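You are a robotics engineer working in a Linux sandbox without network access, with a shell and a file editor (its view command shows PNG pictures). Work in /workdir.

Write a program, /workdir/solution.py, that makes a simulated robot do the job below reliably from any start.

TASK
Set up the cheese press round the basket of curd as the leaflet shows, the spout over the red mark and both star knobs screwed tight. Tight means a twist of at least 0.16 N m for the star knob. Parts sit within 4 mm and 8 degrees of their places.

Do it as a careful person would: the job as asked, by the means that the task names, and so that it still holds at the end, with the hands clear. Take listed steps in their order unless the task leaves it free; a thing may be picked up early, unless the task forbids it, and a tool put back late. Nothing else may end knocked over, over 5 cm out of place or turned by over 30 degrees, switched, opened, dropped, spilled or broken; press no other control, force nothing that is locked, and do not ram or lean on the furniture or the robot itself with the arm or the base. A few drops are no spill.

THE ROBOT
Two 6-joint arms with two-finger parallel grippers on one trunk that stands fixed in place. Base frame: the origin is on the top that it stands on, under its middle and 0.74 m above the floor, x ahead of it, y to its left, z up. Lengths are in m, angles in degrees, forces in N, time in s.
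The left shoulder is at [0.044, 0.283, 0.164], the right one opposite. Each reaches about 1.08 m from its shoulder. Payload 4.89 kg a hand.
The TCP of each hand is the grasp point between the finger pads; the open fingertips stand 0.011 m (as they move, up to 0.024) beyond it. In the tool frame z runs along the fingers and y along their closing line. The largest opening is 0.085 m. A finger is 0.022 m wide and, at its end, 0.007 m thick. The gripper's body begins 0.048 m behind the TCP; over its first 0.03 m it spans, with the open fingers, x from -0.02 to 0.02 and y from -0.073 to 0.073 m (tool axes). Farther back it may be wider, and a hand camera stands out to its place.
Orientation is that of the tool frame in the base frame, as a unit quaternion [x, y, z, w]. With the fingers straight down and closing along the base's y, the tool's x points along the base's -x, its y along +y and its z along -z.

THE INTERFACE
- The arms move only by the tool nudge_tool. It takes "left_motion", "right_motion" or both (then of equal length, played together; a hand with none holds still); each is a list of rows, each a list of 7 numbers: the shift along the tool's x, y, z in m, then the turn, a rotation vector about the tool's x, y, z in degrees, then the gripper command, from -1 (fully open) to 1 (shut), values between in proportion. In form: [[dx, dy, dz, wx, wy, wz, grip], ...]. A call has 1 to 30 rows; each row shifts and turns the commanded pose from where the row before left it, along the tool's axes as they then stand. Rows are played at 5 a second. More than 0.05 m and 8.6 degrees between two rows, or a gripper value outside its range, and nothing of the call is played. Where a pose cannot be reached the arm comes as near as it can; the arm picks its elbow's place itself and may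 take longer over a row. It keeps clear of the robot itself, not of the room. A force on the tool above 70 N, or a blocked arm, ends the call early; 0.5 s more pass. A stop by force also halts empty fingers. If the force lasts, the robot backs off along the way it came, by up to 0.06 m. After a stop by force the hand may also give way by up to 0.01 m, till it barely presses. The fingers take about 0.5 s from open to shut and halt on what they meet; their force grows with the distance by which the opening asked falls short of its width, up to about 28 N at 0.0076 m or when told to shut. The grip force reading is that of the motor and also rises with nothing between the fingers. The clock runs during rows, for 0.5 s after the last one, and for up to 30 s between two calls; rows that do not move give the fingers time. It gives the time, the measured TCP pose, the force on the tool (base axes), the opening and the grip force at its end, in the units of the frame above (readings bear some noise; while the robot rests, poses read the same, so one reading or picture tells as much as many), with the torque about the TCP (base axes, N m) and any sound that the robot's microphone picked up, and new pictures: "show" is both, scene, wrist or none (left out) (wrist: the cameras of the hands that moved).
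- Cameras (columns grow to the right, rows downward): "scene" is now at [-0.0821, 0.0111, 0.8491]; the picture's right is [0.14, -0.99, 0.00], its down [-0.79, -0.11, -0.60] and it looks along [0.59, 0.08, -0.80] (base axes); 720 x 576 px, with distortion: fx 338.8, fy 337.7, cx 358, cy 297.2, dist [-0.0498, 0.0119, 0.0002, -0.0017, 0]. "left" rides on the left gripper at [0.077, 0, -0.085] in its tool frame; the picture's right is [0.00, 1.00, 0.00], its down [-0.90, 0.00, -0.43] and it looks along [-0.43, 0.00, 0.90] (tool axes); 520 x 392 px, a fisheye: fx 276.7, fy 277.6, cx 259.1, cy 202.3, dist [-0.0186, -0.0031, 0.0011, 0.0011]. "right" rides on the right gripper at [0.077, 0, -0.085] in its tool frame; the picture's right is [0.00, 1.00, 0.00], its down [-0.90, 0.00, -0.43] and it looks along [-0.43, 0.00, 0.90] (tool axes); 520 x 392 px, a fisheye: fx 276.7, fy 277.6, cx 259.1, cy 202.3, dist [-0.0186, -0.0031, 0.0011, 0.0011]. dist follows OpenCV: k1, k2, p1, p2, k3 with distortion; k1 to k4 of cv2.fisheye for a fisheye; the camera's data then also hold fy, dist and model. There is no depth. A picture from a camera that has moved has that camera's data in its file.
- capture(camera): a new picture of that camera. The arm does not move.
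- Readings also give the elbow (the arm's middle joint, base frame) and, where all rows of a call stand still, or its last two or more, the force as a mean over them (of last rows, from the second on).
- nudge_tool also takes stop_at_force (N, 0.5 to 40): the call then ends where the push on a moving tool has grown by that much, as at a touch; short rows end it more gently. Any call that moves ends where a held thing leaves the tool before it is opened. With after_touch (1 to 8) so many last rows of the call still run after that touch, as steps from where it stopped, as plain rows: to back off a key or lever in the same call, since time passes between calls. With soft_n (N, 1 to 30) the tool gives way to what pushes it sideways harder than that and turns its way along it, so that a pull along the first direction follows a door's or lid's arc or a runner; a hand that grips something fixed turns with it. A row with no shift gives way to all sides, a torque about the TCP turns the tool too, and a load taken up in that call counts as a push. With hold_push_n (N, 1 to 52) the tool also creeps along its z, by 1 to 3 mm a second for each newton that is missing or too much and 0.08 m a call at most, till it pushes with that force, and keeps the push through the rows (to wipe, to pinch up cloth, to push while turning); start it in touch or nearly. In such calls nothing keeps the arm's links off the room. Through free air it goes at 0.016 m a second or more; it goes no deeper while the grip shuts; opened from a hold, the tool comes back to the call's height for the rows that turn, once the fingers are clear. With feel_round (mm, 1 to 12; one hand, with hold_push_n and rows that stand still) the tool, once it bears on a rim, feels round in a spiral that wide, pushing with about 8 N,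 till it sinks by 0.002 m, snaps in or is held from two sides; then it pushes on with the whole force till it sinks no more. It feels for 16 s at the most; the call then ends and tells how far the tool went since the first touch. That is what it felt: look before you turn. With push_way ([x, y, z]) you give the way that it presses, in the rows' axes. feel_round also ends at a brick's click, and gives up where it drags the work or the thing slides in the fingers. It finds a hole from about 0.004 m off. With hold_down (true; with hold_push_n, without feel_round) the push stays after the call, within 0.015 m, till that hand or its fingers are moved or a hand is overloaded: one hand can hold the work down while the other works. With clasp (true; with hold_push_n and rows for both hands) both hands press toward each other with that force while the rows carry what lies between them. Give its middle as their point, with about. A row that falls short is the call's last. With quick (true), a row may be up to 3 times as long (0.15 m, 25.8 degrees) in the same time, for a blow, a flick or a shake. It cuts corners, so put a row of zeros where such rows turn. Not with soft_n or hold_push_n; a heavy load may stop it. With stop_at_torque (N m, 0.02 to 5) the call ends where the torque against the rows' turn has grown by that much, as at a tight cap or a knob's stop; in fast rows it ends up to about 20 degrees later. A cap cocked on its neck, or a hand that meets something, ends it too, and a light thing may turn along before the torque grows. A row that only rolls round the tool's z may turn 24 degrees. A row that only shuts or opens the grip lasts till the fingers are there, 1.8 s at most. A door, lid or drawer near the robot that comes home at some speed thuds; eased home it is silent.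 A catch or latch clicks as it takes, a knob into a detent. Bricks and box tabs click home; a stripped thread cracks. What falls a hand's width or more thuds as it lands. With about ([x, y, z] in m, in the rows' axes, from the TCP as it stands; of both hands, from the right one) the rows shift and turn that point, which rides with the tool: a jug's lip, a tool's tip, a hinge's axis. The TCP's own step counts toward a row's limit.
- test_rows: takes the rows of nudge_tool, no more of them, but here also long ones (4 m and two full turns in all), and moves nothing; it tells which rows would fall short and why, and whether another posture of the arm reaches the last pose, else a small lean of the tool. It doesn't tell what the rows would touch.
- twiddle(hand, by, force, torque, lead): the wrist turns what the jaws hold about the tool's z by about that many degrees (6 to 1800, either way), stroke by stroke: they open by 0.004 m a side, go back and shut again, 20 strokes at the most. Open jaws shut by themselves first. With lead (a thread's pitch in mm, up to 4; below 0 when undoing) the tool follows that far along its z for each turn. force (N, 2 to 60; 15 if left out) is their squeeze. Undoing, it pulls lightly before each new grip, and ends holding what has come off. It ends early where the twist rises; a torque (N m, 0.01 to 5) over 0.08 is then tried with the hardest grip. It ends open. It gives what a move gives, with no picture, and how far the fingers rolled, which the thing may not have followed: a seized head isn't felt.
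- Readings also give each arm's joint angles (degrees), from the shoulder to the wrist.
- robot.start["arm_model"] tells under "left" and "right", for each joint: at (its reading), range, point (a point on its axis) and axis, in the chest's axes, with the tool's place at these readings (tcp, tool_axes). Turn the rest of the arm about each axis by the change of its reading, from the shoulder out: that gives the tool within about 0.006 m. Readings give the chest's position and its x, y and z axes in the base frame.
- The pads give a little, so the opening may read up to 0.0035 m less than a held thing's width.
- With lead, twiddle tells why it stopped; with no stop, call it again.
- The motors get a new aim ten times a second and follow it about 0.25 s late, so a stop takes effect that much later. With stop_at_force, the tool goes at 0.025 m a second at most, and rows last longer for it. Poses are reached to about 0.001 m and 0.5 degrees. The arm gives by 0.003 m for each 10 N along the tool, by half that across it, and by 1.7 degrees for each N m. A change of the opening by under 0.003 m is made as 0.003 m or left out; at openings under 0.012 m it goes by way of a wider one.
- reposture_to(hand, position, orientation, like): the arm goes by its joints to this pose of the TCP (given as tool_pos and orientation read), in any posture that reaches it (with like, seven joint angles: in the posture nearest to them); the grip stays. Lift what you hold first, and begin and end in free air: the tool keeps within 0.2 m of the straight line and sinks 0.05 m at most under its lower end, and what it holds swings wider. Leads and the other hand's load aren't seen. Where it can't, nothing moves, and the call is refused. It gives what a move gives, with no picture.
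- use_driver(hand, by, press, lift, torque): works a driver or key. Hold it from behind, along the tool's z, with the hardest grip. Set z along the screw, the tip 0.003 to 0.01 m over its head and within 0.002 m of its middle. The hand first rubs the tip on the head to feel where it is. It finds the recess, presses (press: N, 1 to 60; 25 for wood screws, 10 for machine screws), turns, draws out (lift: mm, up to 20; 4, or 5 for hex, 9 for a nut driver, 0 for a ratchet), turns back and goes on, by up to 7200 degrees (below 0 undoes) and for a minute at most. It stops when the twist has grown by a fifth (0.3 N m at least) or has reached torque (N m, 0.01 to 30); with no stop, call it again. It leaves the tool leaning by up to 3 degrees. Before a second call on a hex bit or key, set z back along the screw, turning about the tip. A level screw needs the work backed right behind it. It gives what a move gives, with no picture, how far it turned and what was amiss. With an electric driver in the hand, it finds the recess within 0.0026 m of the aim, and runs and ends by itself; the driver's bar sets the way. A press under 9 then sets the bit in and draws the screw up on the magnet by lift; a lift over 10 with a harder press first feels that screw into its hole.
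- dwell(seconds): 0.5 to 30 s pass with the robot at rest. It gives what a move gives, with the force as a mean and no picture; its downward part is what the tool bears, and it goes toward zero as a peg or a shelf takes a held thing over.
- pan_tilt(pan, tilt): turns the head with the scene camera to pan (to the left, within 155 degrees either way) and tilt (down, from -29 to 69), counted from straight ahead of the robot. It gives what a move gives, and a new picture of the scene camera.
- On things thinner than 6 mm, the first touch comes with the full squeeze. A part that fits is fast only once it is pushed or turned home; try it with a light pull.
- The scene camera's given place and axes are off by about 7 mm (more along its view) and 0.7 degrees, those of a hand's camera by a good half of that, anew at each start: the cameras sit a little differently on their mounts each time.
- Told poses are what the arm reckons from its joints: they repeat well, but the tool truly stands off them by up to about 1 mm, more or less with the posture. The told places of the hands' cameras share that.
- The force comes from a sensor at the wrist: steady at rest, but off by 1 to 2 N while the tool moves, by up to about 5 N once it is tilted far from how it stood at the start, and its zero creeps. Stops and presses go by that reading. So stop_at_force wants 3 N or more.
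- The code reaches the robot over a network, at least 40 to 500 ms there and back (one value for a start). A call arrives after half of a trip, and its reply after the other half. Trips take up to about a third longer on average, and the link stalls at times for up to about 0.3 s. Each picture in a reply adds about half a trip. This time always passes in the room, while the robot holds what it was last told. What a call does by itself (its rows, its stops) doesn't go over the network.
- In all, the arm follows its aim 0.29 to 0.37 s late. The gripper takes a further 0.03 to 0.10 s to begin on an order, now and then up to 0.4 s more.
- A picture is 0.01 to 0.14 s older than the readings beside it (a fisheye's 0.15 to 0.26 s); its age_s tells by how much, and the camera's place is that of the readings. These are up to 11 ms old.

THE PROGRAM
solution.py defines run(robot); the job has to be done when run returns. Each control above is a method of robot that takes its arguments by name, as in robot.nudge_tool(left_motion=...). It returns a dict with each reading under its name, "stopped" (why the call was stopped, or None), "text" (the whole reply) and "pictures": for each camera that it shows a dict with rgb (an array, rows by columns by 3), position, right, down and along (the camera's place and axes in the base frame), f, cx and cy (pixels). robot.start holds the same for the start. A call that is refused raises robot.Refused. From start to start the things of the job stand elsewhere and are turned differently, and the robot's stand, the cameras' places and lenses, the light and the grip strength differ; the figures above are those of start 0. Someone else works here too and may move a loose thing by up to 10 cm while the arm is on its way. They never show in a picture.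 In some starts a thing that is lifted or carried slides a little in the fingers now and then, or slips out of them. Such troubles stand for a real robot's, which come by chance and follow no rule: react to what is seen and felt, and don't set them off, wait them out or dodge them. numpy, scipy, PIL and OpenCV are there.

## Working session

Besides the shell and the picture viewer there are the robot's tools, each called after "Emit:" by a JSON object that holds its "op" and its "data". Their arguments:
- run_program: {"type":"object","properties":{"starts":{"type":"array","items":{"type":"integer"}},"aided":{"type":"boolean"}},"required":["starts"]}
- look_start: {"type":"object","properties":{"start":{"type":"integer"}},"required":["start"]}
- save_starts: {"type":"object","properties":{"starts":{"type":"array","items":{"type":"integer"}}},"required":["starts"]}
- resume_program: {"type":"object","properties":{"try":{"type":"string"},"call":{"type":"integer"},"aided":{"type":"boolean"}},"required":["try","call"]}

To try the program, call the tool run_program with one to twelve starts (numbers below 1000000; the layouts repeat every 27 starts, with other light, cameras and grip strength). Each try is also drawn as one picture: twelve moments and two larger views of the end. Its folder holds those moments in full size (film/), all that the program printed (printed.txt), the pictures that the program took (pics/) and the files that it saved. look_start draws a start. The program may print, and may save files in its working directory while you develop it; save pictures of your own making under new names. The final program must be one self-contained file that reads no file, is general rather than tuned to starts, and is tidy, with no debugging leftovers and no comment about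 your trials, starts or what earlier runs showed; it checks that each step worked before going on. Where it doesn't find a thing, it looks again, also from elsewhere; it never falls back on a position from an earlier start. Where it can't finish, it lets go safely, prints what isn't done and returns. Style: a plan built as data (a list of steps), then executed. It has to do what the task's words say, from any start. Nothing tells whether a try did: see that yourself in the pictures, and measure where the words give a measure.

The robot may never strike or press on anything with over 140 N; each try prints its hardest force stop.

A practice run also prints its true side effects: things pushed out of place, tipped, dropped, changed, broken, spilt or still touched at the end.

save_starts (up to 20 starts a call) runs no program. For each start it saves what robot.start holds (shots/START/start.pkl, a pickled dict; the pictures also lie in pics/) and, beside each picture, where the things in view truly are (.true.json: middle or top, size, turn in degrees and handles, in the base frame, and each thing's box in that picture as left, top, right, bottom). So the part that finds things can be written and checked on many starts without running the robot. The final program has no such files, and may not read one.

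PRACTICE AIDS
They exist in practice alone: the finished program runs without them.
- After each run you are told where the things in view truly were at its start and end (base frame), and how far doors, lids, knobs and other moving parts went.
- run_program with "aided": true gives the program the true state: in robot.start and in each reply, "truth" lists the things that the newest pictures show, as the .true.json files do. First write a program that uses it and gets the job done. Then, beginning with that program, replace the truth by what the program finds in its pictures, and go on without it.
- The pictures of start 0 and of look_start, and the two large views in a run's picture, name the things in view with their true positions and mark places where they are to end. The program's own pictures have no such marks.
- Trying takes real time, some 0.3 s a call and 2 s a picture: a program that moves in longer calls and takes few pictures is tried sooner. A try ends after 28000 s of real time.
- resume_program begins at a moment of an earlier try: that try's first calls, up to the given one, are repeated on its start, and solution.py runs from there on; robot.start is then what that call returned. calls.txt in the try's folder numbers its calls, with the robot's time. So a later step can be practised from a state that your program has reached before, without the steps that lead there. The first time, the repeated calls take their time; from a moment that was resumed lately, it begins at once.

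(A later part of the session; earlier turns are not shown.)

View /workdir/m.png

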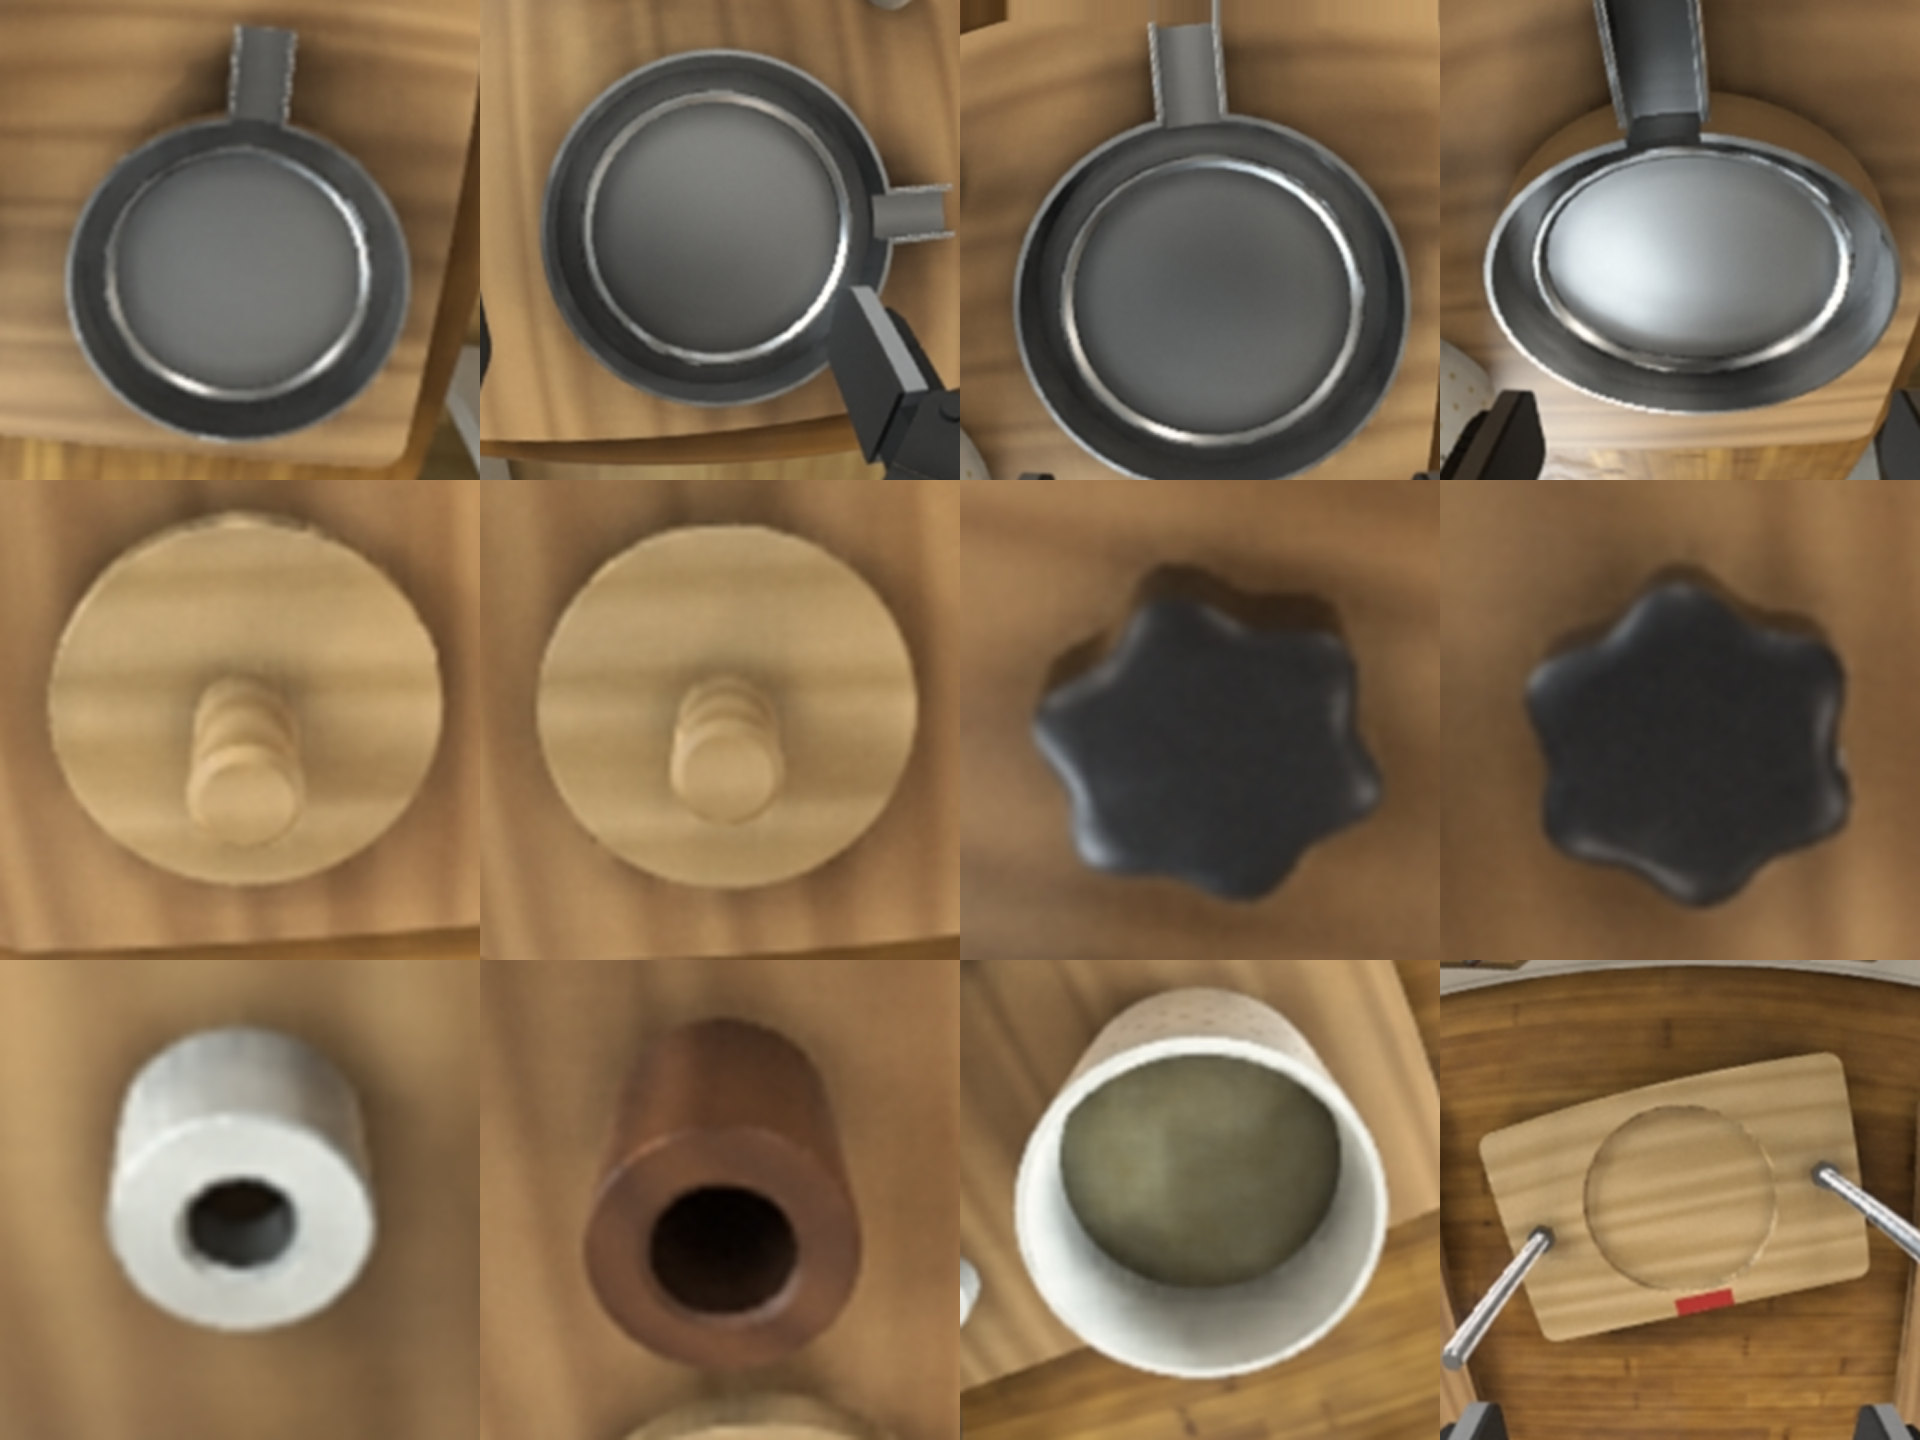

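```bash
cd /workdir; ls; ls src dev runs; cat src/a_head.py; cat src/b_body.py
```

```text
dev
m.png
m2.png
pics
runs
shots
solution.py
src
start0
dev:
P19.pkl
ba.py
cam.py
e1.py
e10.py
e11.py
e12.py
e13.py
e2.py
e3.py
e4.py
e5.py
e6.py
e7.py
e8.py
e9.py
kin.py
lib0.py
lib1.py
meas.py
show.py
t1.py
t10.py
t2.py
t3.py
t4.py
t5.py
t6.py
t7.py
t8.py
t9.py

runs:
004_start0
005_start25
006_start19
007_start19
008_start19
009_start19
010_start19
011_start19
012_start19
013_start19
014_start19
015_start19
016_start19
017_start19
018_start19

src:
a_head.py
b_body.py
"""Sets up the cheese press: pan, basket, disc, block, bar, two collars, two star knobs."""
from dataclasses import dataclass, field
from functools import lru_cache

import cv2
import numpy as np
from scipy.spatial.distance import cdist
from scipy.spatial.transform import Rotation

UP = np.array([0.0, 0.0, 1.0])


# ---------------------------------------------------------------- poses

def pose(x=0.0, y=0.0, z=0.0, yaw=0.0):
    """4 x 4 pose of an upright thing."""
    c, s = np.cos(np.radians(yaw)), np.sin(np.radians(yaw))
    return np.array([[c, -s, 0, x], [s, c, 0, y], [0, 0, 1, z], [0, 0, 0, 1.0]])


def twist(shift=(0, 0, 0), turn=(0, 0, 0)):
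    """4 x 4 pose from a shift and a rotation vector in degrees."""
    result = np.eye(4)
    result[:3, :3] = cv2.Rodrigues(np.radians(np.asarray(turn, float)))[0]
    result[:3, 3] = shift
    return result


DOWN = twist(turn=(0, 180, 0))
inverse = np.linalg.inv


def apply(frame, points):
    return np.asarray(points) @ frame[:3, :3].T + frame[:3, 3]


def shifted(frame, shift):
    result = frame.copy()
    result[:3, 3] += shift
    return result


def raised(frame, height):
    return shifted(frame, height * UP)


def at_height(frame, z):
    return raised(frame, z - frame[2, 3])


def yaw_of(frame):
    return np.degrees(np.arctan2(frame[1, 0], frame[0, 0]))


def tilt_of(frame):
    return np.degrees(np.arccos(np.clip(frame[2, 2], -1, 1)))


def upright(frame):
    return pose(*frame[:3, 3], yaw_of(frame))


def turn_between(a, b):
    return Rotation.from_matrix(a[:3, :3].T @ b[:3, :3]).as_rotvec(degrees=True)


def apart(a, b):
    """Level distance between two poses."""
    return float(np.hypot(*(a[:2, 3] - b[:2, 3])))


def wrap(angle, period=360.0):
    return (angle + period / 2) % period - period / 2


# ---------------------------------------------------------------- the robot's body

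SIDE = {"left": 1.0, "right": -1.0}
UPPER_ARM, FOREARM, WRIST, WRIST_OFFSET, HAND = 0.425, 0.392, 0.1, 0.134, 0.242
JOINT_LIMITS = np.array([(-168, 168), (-93, 110), (12, 160), (-64, 270), (-168, 168), (-170, 170)])
WIDE_OPEN = 0.085


def arm_base(hand):
    return np.array([0.06, 0.42 * SIDE[hand], 0.164])


def arm_axes(hand, heading):
    """Level directions ahead of an arm and toward its inner side."""
    c, s = np.cos(heading), np.sin(heading)
    return np.array([c, s, 0.0]), SIDE[hand] * np.array([s, -c, 0.0])


def joints_for(hand, tool):
    """The six elbow-up joint angles for a tool pose, or None where it is out of reach."""
    side, along = SIDE[hand], tool[:3, 2]
    wrist = tool[:3, 3] - HAND * along - arm_base(hand)
    radius = np.hypot(wrist[0], wrist[1])
    if radius < WRIST_OFFSET + 0.04:
        return None
    heading = np.arctan2(wrist[1], wrist[0]) + side * np.arcsin(WRIST_OFFSET / radius)
    ahead, inward = arm_axes(hand, heading)
    link = side * np.cross(inward, along)
    link /= np.linalg.norm(link)
    out, up = (wrist - WRIST * link) @ ahead, wrist[2] - WRIST * link[2]
    bend = (out ** 2 + up ** 2 - UPPER_ARM ** 2 - FOREARM ** 2) / (2 * UPPER_ARM * FOREARM)
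    elbow = np.arccos(np.clip(bend, -1, 1))
    lean = np.arctan2(out, up) - np.arctan2(FOREARM * np.sin(elbow), UPPER_ARM + FOREARM * np.cos(elbow))
    joints = np.degrees([-side * heading, lean, elbow,
                         lean + elbow - np.arctan2(link @ ahead, link[2]) + np.pi / 2,
                         np.arccos(inward @ along),
                         -side * np.arctan2(link @ tool[:3, 1], -link @ tool[:3, 0])])
    return joints if np.all((joints > JOINT_LIMITS[:, 0]) & (joints < JOINT_LIMITS[:, 1])) else None


def rod_of_balls(start, end, radius, count):
    """Rows of x, y, z, radius."""
    share = np.arange(count)[:, None] / max(count - 1, 1)
    return np.column_stack([np.multiply(start, 1 - share) + np.multiply(end, share), np.full(count, radius)])


def moved_balls(frame, balls):
    return np.column_stack([apply(frame, balls[:, :3]), balls[:, 3]])


def arm_balls(hand, joints, tool):
    """Balls that fill an arm from its shoulder to its wrist."""
    ahead, inward = arm_axes(hand, -SIDE[hand] * np.radians(joints[0]))
    lean, slope = np.radians([joints[1], joints[1] + joints[2]])
    shoulder = arm_base(hand) + 0.138 * inward
    elbow = shoulder + UPPER_ARM * (np.sin(lean) * ahead + np.cos(lean) * UP)
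    crook = elbow - 0.131 * inward
    cuff = crook + FOREARM * (np.sin(slope) * ahead + np.cos(slope) * UP)
    knuckle = cuff + 0.127 * inward
    wrist = tool[:3, 3] - HAND * tool[:3, 2]
    return np.vstack([rod_of_balls(arm_base(hand), shoulder + 0.02 * inward, 0.062, 6),
                      rod_of_balls(shoulder, elbow, 0.053, 20),
                      rod_of_balls(elbow + 0.01 * inward, crook, 0.06, 5),
                      rod_of_balls(crook, cuff, 0.043, 12),
                      rod_of_balls(cuff - 0.02 * inward, knuckle, 0.046, 5),
                      rod_of_balls(knuckle - 0.2 * (wrist - knuckle), wrist, 0.046, 4),
                      rod_of_balls(wrist - 0.03 * tool[:3, 2], wrist + 0.1 * tool[:3, 2], 0.046, 5)])


@lru_cache(maxsize=None)
def hand_balls(gap):
    """Balls that fill a gripper and its camera, in the tool frame."""
    balls = [rod_of_balls((0, 0, -0.14), (0, 0, -0.09), 0.043, 3),
             rod_of_balls((-0.035, 0, -0.1), (0.077, 0, -0.09), 0.023, 5)]
    for side in (-1, 1):
        pad, knee = side * (gap / 2 + 0.005), side * (0.036 + gap / 5)
        for edge in (-0.006, 0.006):
            balls.append(rod_of_balls((edge, pad, 0.018), (edge, pad, -0.012), 0.006, 5))
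        balls.append(rod_of_balls((0, pad + side * 0.008, -0.02), (0, knee, -0.05), 0.014, 4))
        balls.append(rod_of_balls((0, knee, -0.05), (0, side * 0.04, -0.085), 0.02, 3))
    return np.vstack(balls)


HEAD_POST = np.vstack([rod_of_balls((-0.03, 0, 0), (-0.07, 0, 0.85), 0.05, 20),
                       rod_of_balls((-0.03, 0, 0.1), (0.04, 0, 0.1), 0.045, 3)])


def room_between(balls, others):
    """The narrowest gap between two sets of balls."""
    return float((cdist(balls[:, :3], others[:, :3]) - balls[:, 3:] - others[:, 3]).min())


def sweep(hand, start, end, step=0.04, long_way=False):
    """Poses from start to end, going round the arm's base, one for each row of a move."""
    base = arm_base(hand)
    a, b = start[:3, 3] - base, end[:3, 3] - base
    swing = np.radians(wrap(np.degrees(np.arctan2(b[1], b[0]) - np.arctan2(a[1], a[0]))))
    spin = wrap(yaw_of(end) - yaw_of(start))
    lean = turn_between(start, pose(yaw=-spin) @ end)
    spin -= 360 * np.sign(spin) * long_way
    length = np.linalg.norm(b - a) + 0.15 * abs(swing) * np.hypot(*a[:2])
    count = max(1, int(np.ceil(max(length / step, (abs(spin) + np.linalg.norm(lean)) / 8))))
    poses = []
    for share in np.arange(1, count + 1) / count:
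        radius = np.hypot(*a[:2]) * (1 - share) + np.hypot(*b[:2]) * share
        heading = np.arctan2(a[1], a[0]) + swing * share
        frame = pose(yaw=spin * share) @ start @ twist(turn=lean * share)
        frame[:3, 3] = base + (radius * np.cos(heading), radius * np.sin(heading), a[2] + (b[2] - a[2]) * share)
        poses.append(frame)
    return poses
```

```bash
cd /workdir; cat dev/cam.py; cat dev/lib1.py; cat dev/meas.py; cat dev/show.py
```

```text
import numpy as np, cv2, pickle, json
from scipy.spatial.transform import Rotation as Rot
def axes(p): 
    M=np.array([p['right'],p['down'],p['along']],float).T
    u,_,v=np.linalg.svd(M); return u@v
def proj(p,X):
    Xc=(np.atleast_2d(X)-p['position'])@axes(p)
    d=p['dist']
    if p['model']=='fisheye':
        r=np.hypot(Xc[:,0],Xc[:,1])+1e-12; th=np.arctan2(r,Xc[:,2]); t2=th*th
        td=th*(1+t2*(d[0]+t2*(d[1]+t2*(d[2]+t2*d[3]))))
        x=Xc[:,0]*td/r; y=Xc[:,1]*td/r
    else:
        a=Xc[:,0]/Xc[:,2]; b=Xc[:,1]/Xc[:,2]; r2=a*a+b*b; k=1+r2*(d[0]+r2*(d[1]+r2*d[4]))
        x=a*k+2*d[2]*a*b+d[3]*(r2+2*a*a); y=b*k+d[2]*(r2+2*b*b)+2*d[3]*a*b
    return np.c_[p['f']*x+p['cx'],p['fy']*y+p['cy']]
def ray(p,uv):
    K=np.array([[p['f'],0,p['cx']],[0,p['fy'],p['cy']],[0,0,1.]]); uv=np.array(uv,float).reshape(-1,1,2)
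    n=(cv2.fisheye.undistortPoints(uv,K,np.array(p['dist'],float)) if p['model']=='fisheye' else cv2.undistortPoints(uv,K,np.array(p['dist'],float))).reshape(-1,2)
    return np.c_[n,np.ones(len(n))]@axes(p).T
def onplane(p,uv,z):
    d=ray(p,uv); return p['position']+d*((z-p['position'][2])/d[:,2])[:,None]
def draw(p,curves,s=2,img=None,col=(255,0,255)):
    if img is None: img=cv2.resize(p['rgb'],None,fx=s,fy=s,interpolation=cv2.INTER_CUBIC)
    for c in curves:
        q=((proj(p,c)+.5)*s-.5)
        cv2.polylines(img,[np.round(np.clip(q,-5000,5000)*16).astype(np.int32)],False,col,1,cv2.LINE_AA,4)
    return img
def poly(P,n=20):
    P=np.array(P,float); return np.vstack([np.linspace(P[i],P[i+1],n) for i in range(len(P)-1)])
def circ(c,r,z,n=60):
    a=np.linspace(0,2*np.pi,n); return np.c_[c[0]+r*np.cos(a),c[1]+r*np.sin(a),np.full(n,z)]
def place(P,c,yaw):
    return Rot.from_euler('z',yaw,degrees=True).apply(P)+[c[0],c[1],0]
def save(name,imgs,cols=3):
    h=max(i.shape[0] for i in imgs); w=max(i.shape[1] for i in imgs); cols=min(cols,len(imgs))
    W=np.zeros((h*((len(imgs)+cols-1)//cols),w*cols,3),np.uint8)
    for k,i in enumerate(imgs):
        if i.ndim==2: i=np.dstack([i]*3)
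        W[(k//cols)*h:(k//cols)*h+i.shape[0],(k%cols)*w:(k%cols)*w+i.shape[1]]=i
    cv2.imwrite(name,W[:,:,::-1])
def truth(s):
    T={}
    for c in ['scene','left','right']:
        for t in json.load(open(f'/workdir/shots/{s}/pics/000_{c}.true.json'))['things']:
            T[(t['name'],tuple(t['centre']))]=t
    return list(T.values())
def start(s): return pickle.load(open(f'/workdir/shots/{s}/start.pkl','rb'))
import pickle
def tool(x,y,z,yaw): return pose(x,y,z,yaw)@DOWN
class Arm:
    def __init__(s, robot, hand, st):
        s.robot,s.hand,s.st=robot,hand,st
        s.aim=s.pose; g=st['r'][hand+'_finger_gap']; s.grip=1.0 if st['r'][hand+'_grip_force']>5 else float(np.clip(1-2*g/.085,-1,1))
    @property
    def pose(s):
        T=np.eye(4); T[:3,:3]=Rotation.from_quat(s.st['r'][s.hand+'_orientation']).as_matrix(); T[:3,3]=s.st['r'][s.hand+'_tool_pos']; return T
    def rows(s,goal,step=.04,astep=8.):
        rv=turn_between(s.aim,goal); d=goal[:3,3]-s.aim[:3,3]
        n=max(1,int(np.ceil(max(np.linalg.norm(d)/step,np.linalg.norm(rv)/astep)-1e-6)))
        return [[*map(float,(s.aim@twist(turn=rv*i/n))[:3,:3].T@d/n),*map(float,rv/n),s.grip] for i in range(n)]
    def call(s,rows,**kw):
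        s.st['r']=s.robot.nudge_tool(**{s.hand+'_motion':rows},**kw); return s.st['r']
    def go(s,goal,step=.04,astep=8.,**kw):
        rows=s.rows(goal,step,astep)
        while rows:
            r=s.call(rows[:30],**kw); rows=rows[30:]
            if r['stopped']: s.aim=s.pose; return False
        if np.linalg.norm(s.pose[:3,3]-goal[:3,3])>.003: s.info('SHORT'); raise SystemError('short')
        s.aim=goal; return True
    def z(s,z,**kw): return s.go(at_height(s.aim,z),**kw)
    def touch(s,z,f=4,step=.002): return s.z(z,step=step,stop_at_force=f)
    def jaw(s,gap):
        s.grip=float(np.clip(1-2*gap/0.085,-1,1)); return s.call([[0,0,0,0,0,0,s.grip]])
    def still(s,n,**kw):
        r=s.call([[0,0,0,0,0,0,s.grip]]*n,**kw); s.aim=s.pose; return r
    def rest(s,t=.5): s.st['r']=s.robot.dwell(seconds=t)
    def info(s,tag):
        r=s.st['r']; h=s.hand
        print(f"{tag:14s} t={r['time']} p={r[h+'_tool_pos']} F={r[h+'_wrist_force']} M={r[h+'_moment']} gap={r[h+'_finger_gap']} gf={r[h+'_grip_force']} stop={(r['stopped'] or '')[:110]}", {k:v for k,v in r.items() if not k.startswith(('left_','right_','left j','right j','chest','head','time','text','pictures','truth','stopped','arm_model'))})
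def U(a): return np.array([np.cos(np.radians(a)),np.sin(np.radians(a))])
OUT=[]
def shot(a,tag):
    r=a.robot.capture(camera=a.hand); r['read']=a.st['r']; r['tag']=tag; r['hand']=a.hand; OUT.append(r); pickle.dump(OUT,open('out.pkl','wb')); return r
def tr(r,n): return [(t['centre'],t['yaw'],t['tilt'],t['foot_top_z']) for t in r['truth'] if n in t['name']]
B=np.array([.4825,.0924]); BY=103.43; SP=BY-90
def show(a,tag):
    r=shot(a,tag); print('    ',[(t['name'][-5:],t['centre'],t['yaw'],t['tilt']) for t in r['truth'] if t['centre'][2]>.09 and 'leaf' not in t['name'] and np.hypot(*(t['centre'][:2]-B))<.12])
def tw(a,by,**k):
    st=a.st; st['r']=a.robot.twiddle(hand=a.hand,by=by,**k); a.aim=a.pose; a.info('tw %d'%by); a.grip=1-2*st['r'][a.hand+'_finger_gap']/.085; print('   ',[l for l in st['r']['text'].split('\n') if not l.startswith(('left','right','chest','head','time'))], yaw_of(a.pose@DOWN)); show(a,'tw')
def exact(a,goal):
    a.go(raised(goal,.02)); a.aim=a.pose; a.go(goal)
from cam import *
from scipy.optimize import least_squares
from scipy.ndimage import map_coordinates
def logimg(p):
    if 'log' not in p: p['log']=np.log(cv2.GaussianBlur(p['rgb'].astype(np.float32),(0,0),.6)+40)
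    return p['log']
def search(p,X,T,w):
    uv=proj(p,X); t=proj(p,X+T*1e-4)-uv; t/=np.linalg.norm(t,axis=1)[:,None]; n=np.c_[t[:,1],-t[:,0]]
    s=np.arange(-w-1,w+1.01,.25)
    prof=0
    for a in (-1,0,1):
        q=(uv[:,None]+n[:,None]*s[None,:,None]+a*t[:,None]).astype(np.float32)
        prof=prof+cv2.remap(p['rgb'].astype(np.float32),q[...,0],q[...,1],cv2.INTER_CUBIC)/3
    g=prof[:,4:]-prof[:,:-4]; s=s[2:-2]
    gm=g.mean(2,keepdims=True); g=np.sqrt(gm[...,0]**2+4*((g-gm)**2).mean(2))
    k=np.clip((g*np.exp(-.5*(s/w)**2)).argmax(1),1,len(s)-2); i=np.arange(len(k))
    a,b,c=g[i,k-1],g[i,k],g[i,k+1]
    off=s[k]+.25*np.clip(.5*(a-c)/np.minimum(a-2*b+c,-1e-6),-1,1)
    ok=(b>5)&(uv[:,0]>8)&(uv[:,0]<512)&(uv[:,1]>8)&(uv[:,1]<384)&~((uv[:,1]>238)&(abs(uv[:,0]-258)>90))&(uv[:,1]<360)
    return uv+n*off[:,None],n,ok
def ring(r,z,c=(0,0),n=60,a0=0,a1=360):
    a=np.radians(np.linspace(a0,a1,n,endpoint=False)); return np.c_[c[0]+r*np.cos(a),c[1]+r*np.sin(a),np.full(n,z)],np.c_[-np.sin(a),np.cos(a),0*a]
def line(a,b,n=20):
    a,b=np.array(a,float),np.array(b,float); return np.linspace(a,b,n),np.tile((b-a)/np.linalg.norm(b-a),(n,1))
def rect(a,b,z,m,c=(0,0),n=25):
    x,y=c
    return [line((x-a+m,y+s*b,z),(x+a-m,y+s*b,z),n) for s in(-1,1)]+[line((x+s*a,y-b+m,z),(x+s*a,y+b-m,z),n) for s in(-1,1)]
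def fit(ps,model,x0,ws=(3,2,1.5,1.5),fixed=()):
    names=[k for k in x0 if k not in fixed]; x=np.array([x0[k] for k in names],float)
    def pts(x,p):
        d=dict(x0); d.update(zip(names,x)); R=Rot.from_euler('z',d.get('yaw',0),degrees=True); o=np.array([d['x'],d['y'],0])
        d['eye']=R.inv().apply(p['position']-o)
        c=model(d); return R.apply(np.vstack([a for a,b in c]))+o,R.apply(np.vstack([b for a,b in c]))
    for w in ws:
        M=[search(p,*pts(x,p),w) for p in ps]
        f=lambda x:np.concatenate([((proj(p,pts(x,p)[0])-m[0])*m[1]).sum(1)[m[2]] for p,m in zip(ps,M)])
        r=least_squares(f,x,loss='cauchy',f_scale=.4,x_scale=[1 if k=='yaw' else 1e-3 for k in names]); x=r.x
    d=dict(x0); d.update(zip(names,x))
    print({k:round(float(v)*(1 if k=='yaw' else 1000),2) for k,v in d.items()},'n',len(r.fun),'med %.2f'%np.median(abs(r.fun)))
    return d
def sil(c,r,z0,z1,eye,n=25):
    d=eye[:2]-c; D=np.linalg.norm(d); a=np.arctan2(d[1],d[0]); b=np.arccos(min(1,r/D))
    return [line((*(c+r*np.array([np.cos(a+s*b),np.sin(a+s*b)])),z0),(*(c+r*np.array([np.cos(a+s*b),np.sin(a+s*b)])),z1),n) for s in(-1,1)]
if __name__=='__main__':
    P=pickle.load(open('P19.pkl','rb')); S=lambda *i:[P[k] for k in i]
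    B=dict(x=.482,y=.092,yaw=103)
    print('top'); d=fit(P[:10],lambda d:rect(d['a'],d['b'],d['z'],.012),dict(B,a=.12,b=.078,z=.031))
    print('recess'); fit(P[:10],lambda d:[ring(d['r'],d['z'])],dict(x=.482,y=.092,r=.063,z=.031))
    print('mark'); fit(P[:10],lambda d:rect(d['a'],d['b'],d['z'],.002,(0,d['c']),8),dict(d,a=.018,b=.007,c=-.071),fixed=('x','y','yaw'))
    print('rods'); e=fit(P[:10],lambda d:sum([sil(np.array([s*d['s'],0]),d['r'],.05,.185,d['eye']) for s in(-1,1)],[]),dict(B,s=.1,r=.005))
    print('rodtops'); fit(P[:10],lambda d:[ring(d['r'],d['z'],(s*d['s'],0),20) for s in (-1,1)],dict(e,r=.004,z=.191),ws=(1.5,1,1))
    print('block'); fit(S(10,11,12,13,14,15,16),lambda d:[ring(d['r'],d['z']),ring(d['ri'],d['z'])],dict(x=.528,y=.345,r=.02,ri=.011,z=.066))
    print('disc'); fit(S(10,11,12,13,14,15),lambda d:[ring(d['r'],d['z'])],dict(x=.627,y=.353,r=.04,z=.03))
    print('peg'); fit(S(11,13,14,15),lambda d:sil(np.zeros(2),d['r'],.035,.058,d['eye']),dict(x=.627,y=.353,r=.01))
    print('bar'); fit(S(10,13,17,19,20,21),lambda d:rect(d['a'],d['b'],d['z'],.008),dict(x=.532,y=.475,yaw=5,a=.118,b=.02,z=.044))
    print('barholes'); fit(S(10,13,17,18,19,20,21),lambda d:[ring(d['r'],d['z'],(s*d['s'],0),20) for s in(-1,1)],dict(x=.532,y=.475,yaw=5,s=.1,r=.006,z=.044))
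    def star(d):
        a=np.linspace(0,2*np.pi,73); r=d['r']+d['e']*np.cos(6*a)+d['e2']*np.cos(12*a); X=np.c_[r*np.cos(a),r*np.sin(a),np.full(73,d['z'])]; T=np.gradient(X,axis=0); return [(X,T/np.linalg.norm(T,axis=1)[:,None])]
    print('knob'); fit(S(10,12,16,17,18),star,dict(x=.44,y=.377,yaw=95,r=.0182,e=.0018,e2=0,z=.04))
    print('collar'); fit(S(26,32,33,35,36,37),lambda d:[ring(d['r'],d['z']),ring(d['ri'],d['z'])],dict(x=.443,y=-.149,r=.013,ri=.0056,z=.034))
    print('basket'); fit(S(23,26,32,33,34,35),lambda d:[ring(d['r'],d['z']),ring(d['ri'],d['z'])],dict(x=.472,y=-.268,r=.045,ri=.042,z=.106))
    print('basket side'); fit(S(23,26,27,36,37),lambda d:sil(np.zeros(2),d['r'],.025,.05,d['eye']),dict(x=.472,y=-.268,r=.045),fixed='xy')
    print('curd'); fit(S(23,26,32,33,34,35),lambda d:[ring(d['r'],d['z'])],dict(x=.472,y=-.268,r=.042,z=.07),ws=(8,5,3,2),fixed='xy')
    print('pan'); fit(P[22:29],lambda d:[ring(d['r'],d['z'])],dict(x=.62,y=-.2425,r=.0615,z=.038),ws=(6,3,2))
    print('pan'); fit(S(30,31,33,34),lambda d:[ring(d['r'],d['z'])],dict(x=.612,y=-.179-.0155,r=.0615,z=.038),ws=(8,6,3,2))
    print('pan'); fit(P[22:29],lambda d:[ring(d['r'],d['z'])],dict(x=.621,y=-.2575,r=.0615,z=.038),ws=(6,3,2))
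import sys
from cam import *
o=pickle.load(open(f'/workdir/runs/{sys.argv[1]}/out.pkl','rb'))
idx=eval(sys.argv[2]) if len(sys.argv)>2 else range(len(o))
im=[]
for i in idx:
    r=o[i]; a=r['pictures'][r['hand']]['rgb'].copy(); cv2.putText(a,f"{i} {r['tag']}",(60,30),0,.8,(255,0,255),2); im.append(cv2.resize(a,None,fx=.75,fy=.75,interpolation=cv2.INTER_AREA))
save('/workdir/m.png',im,5)
```

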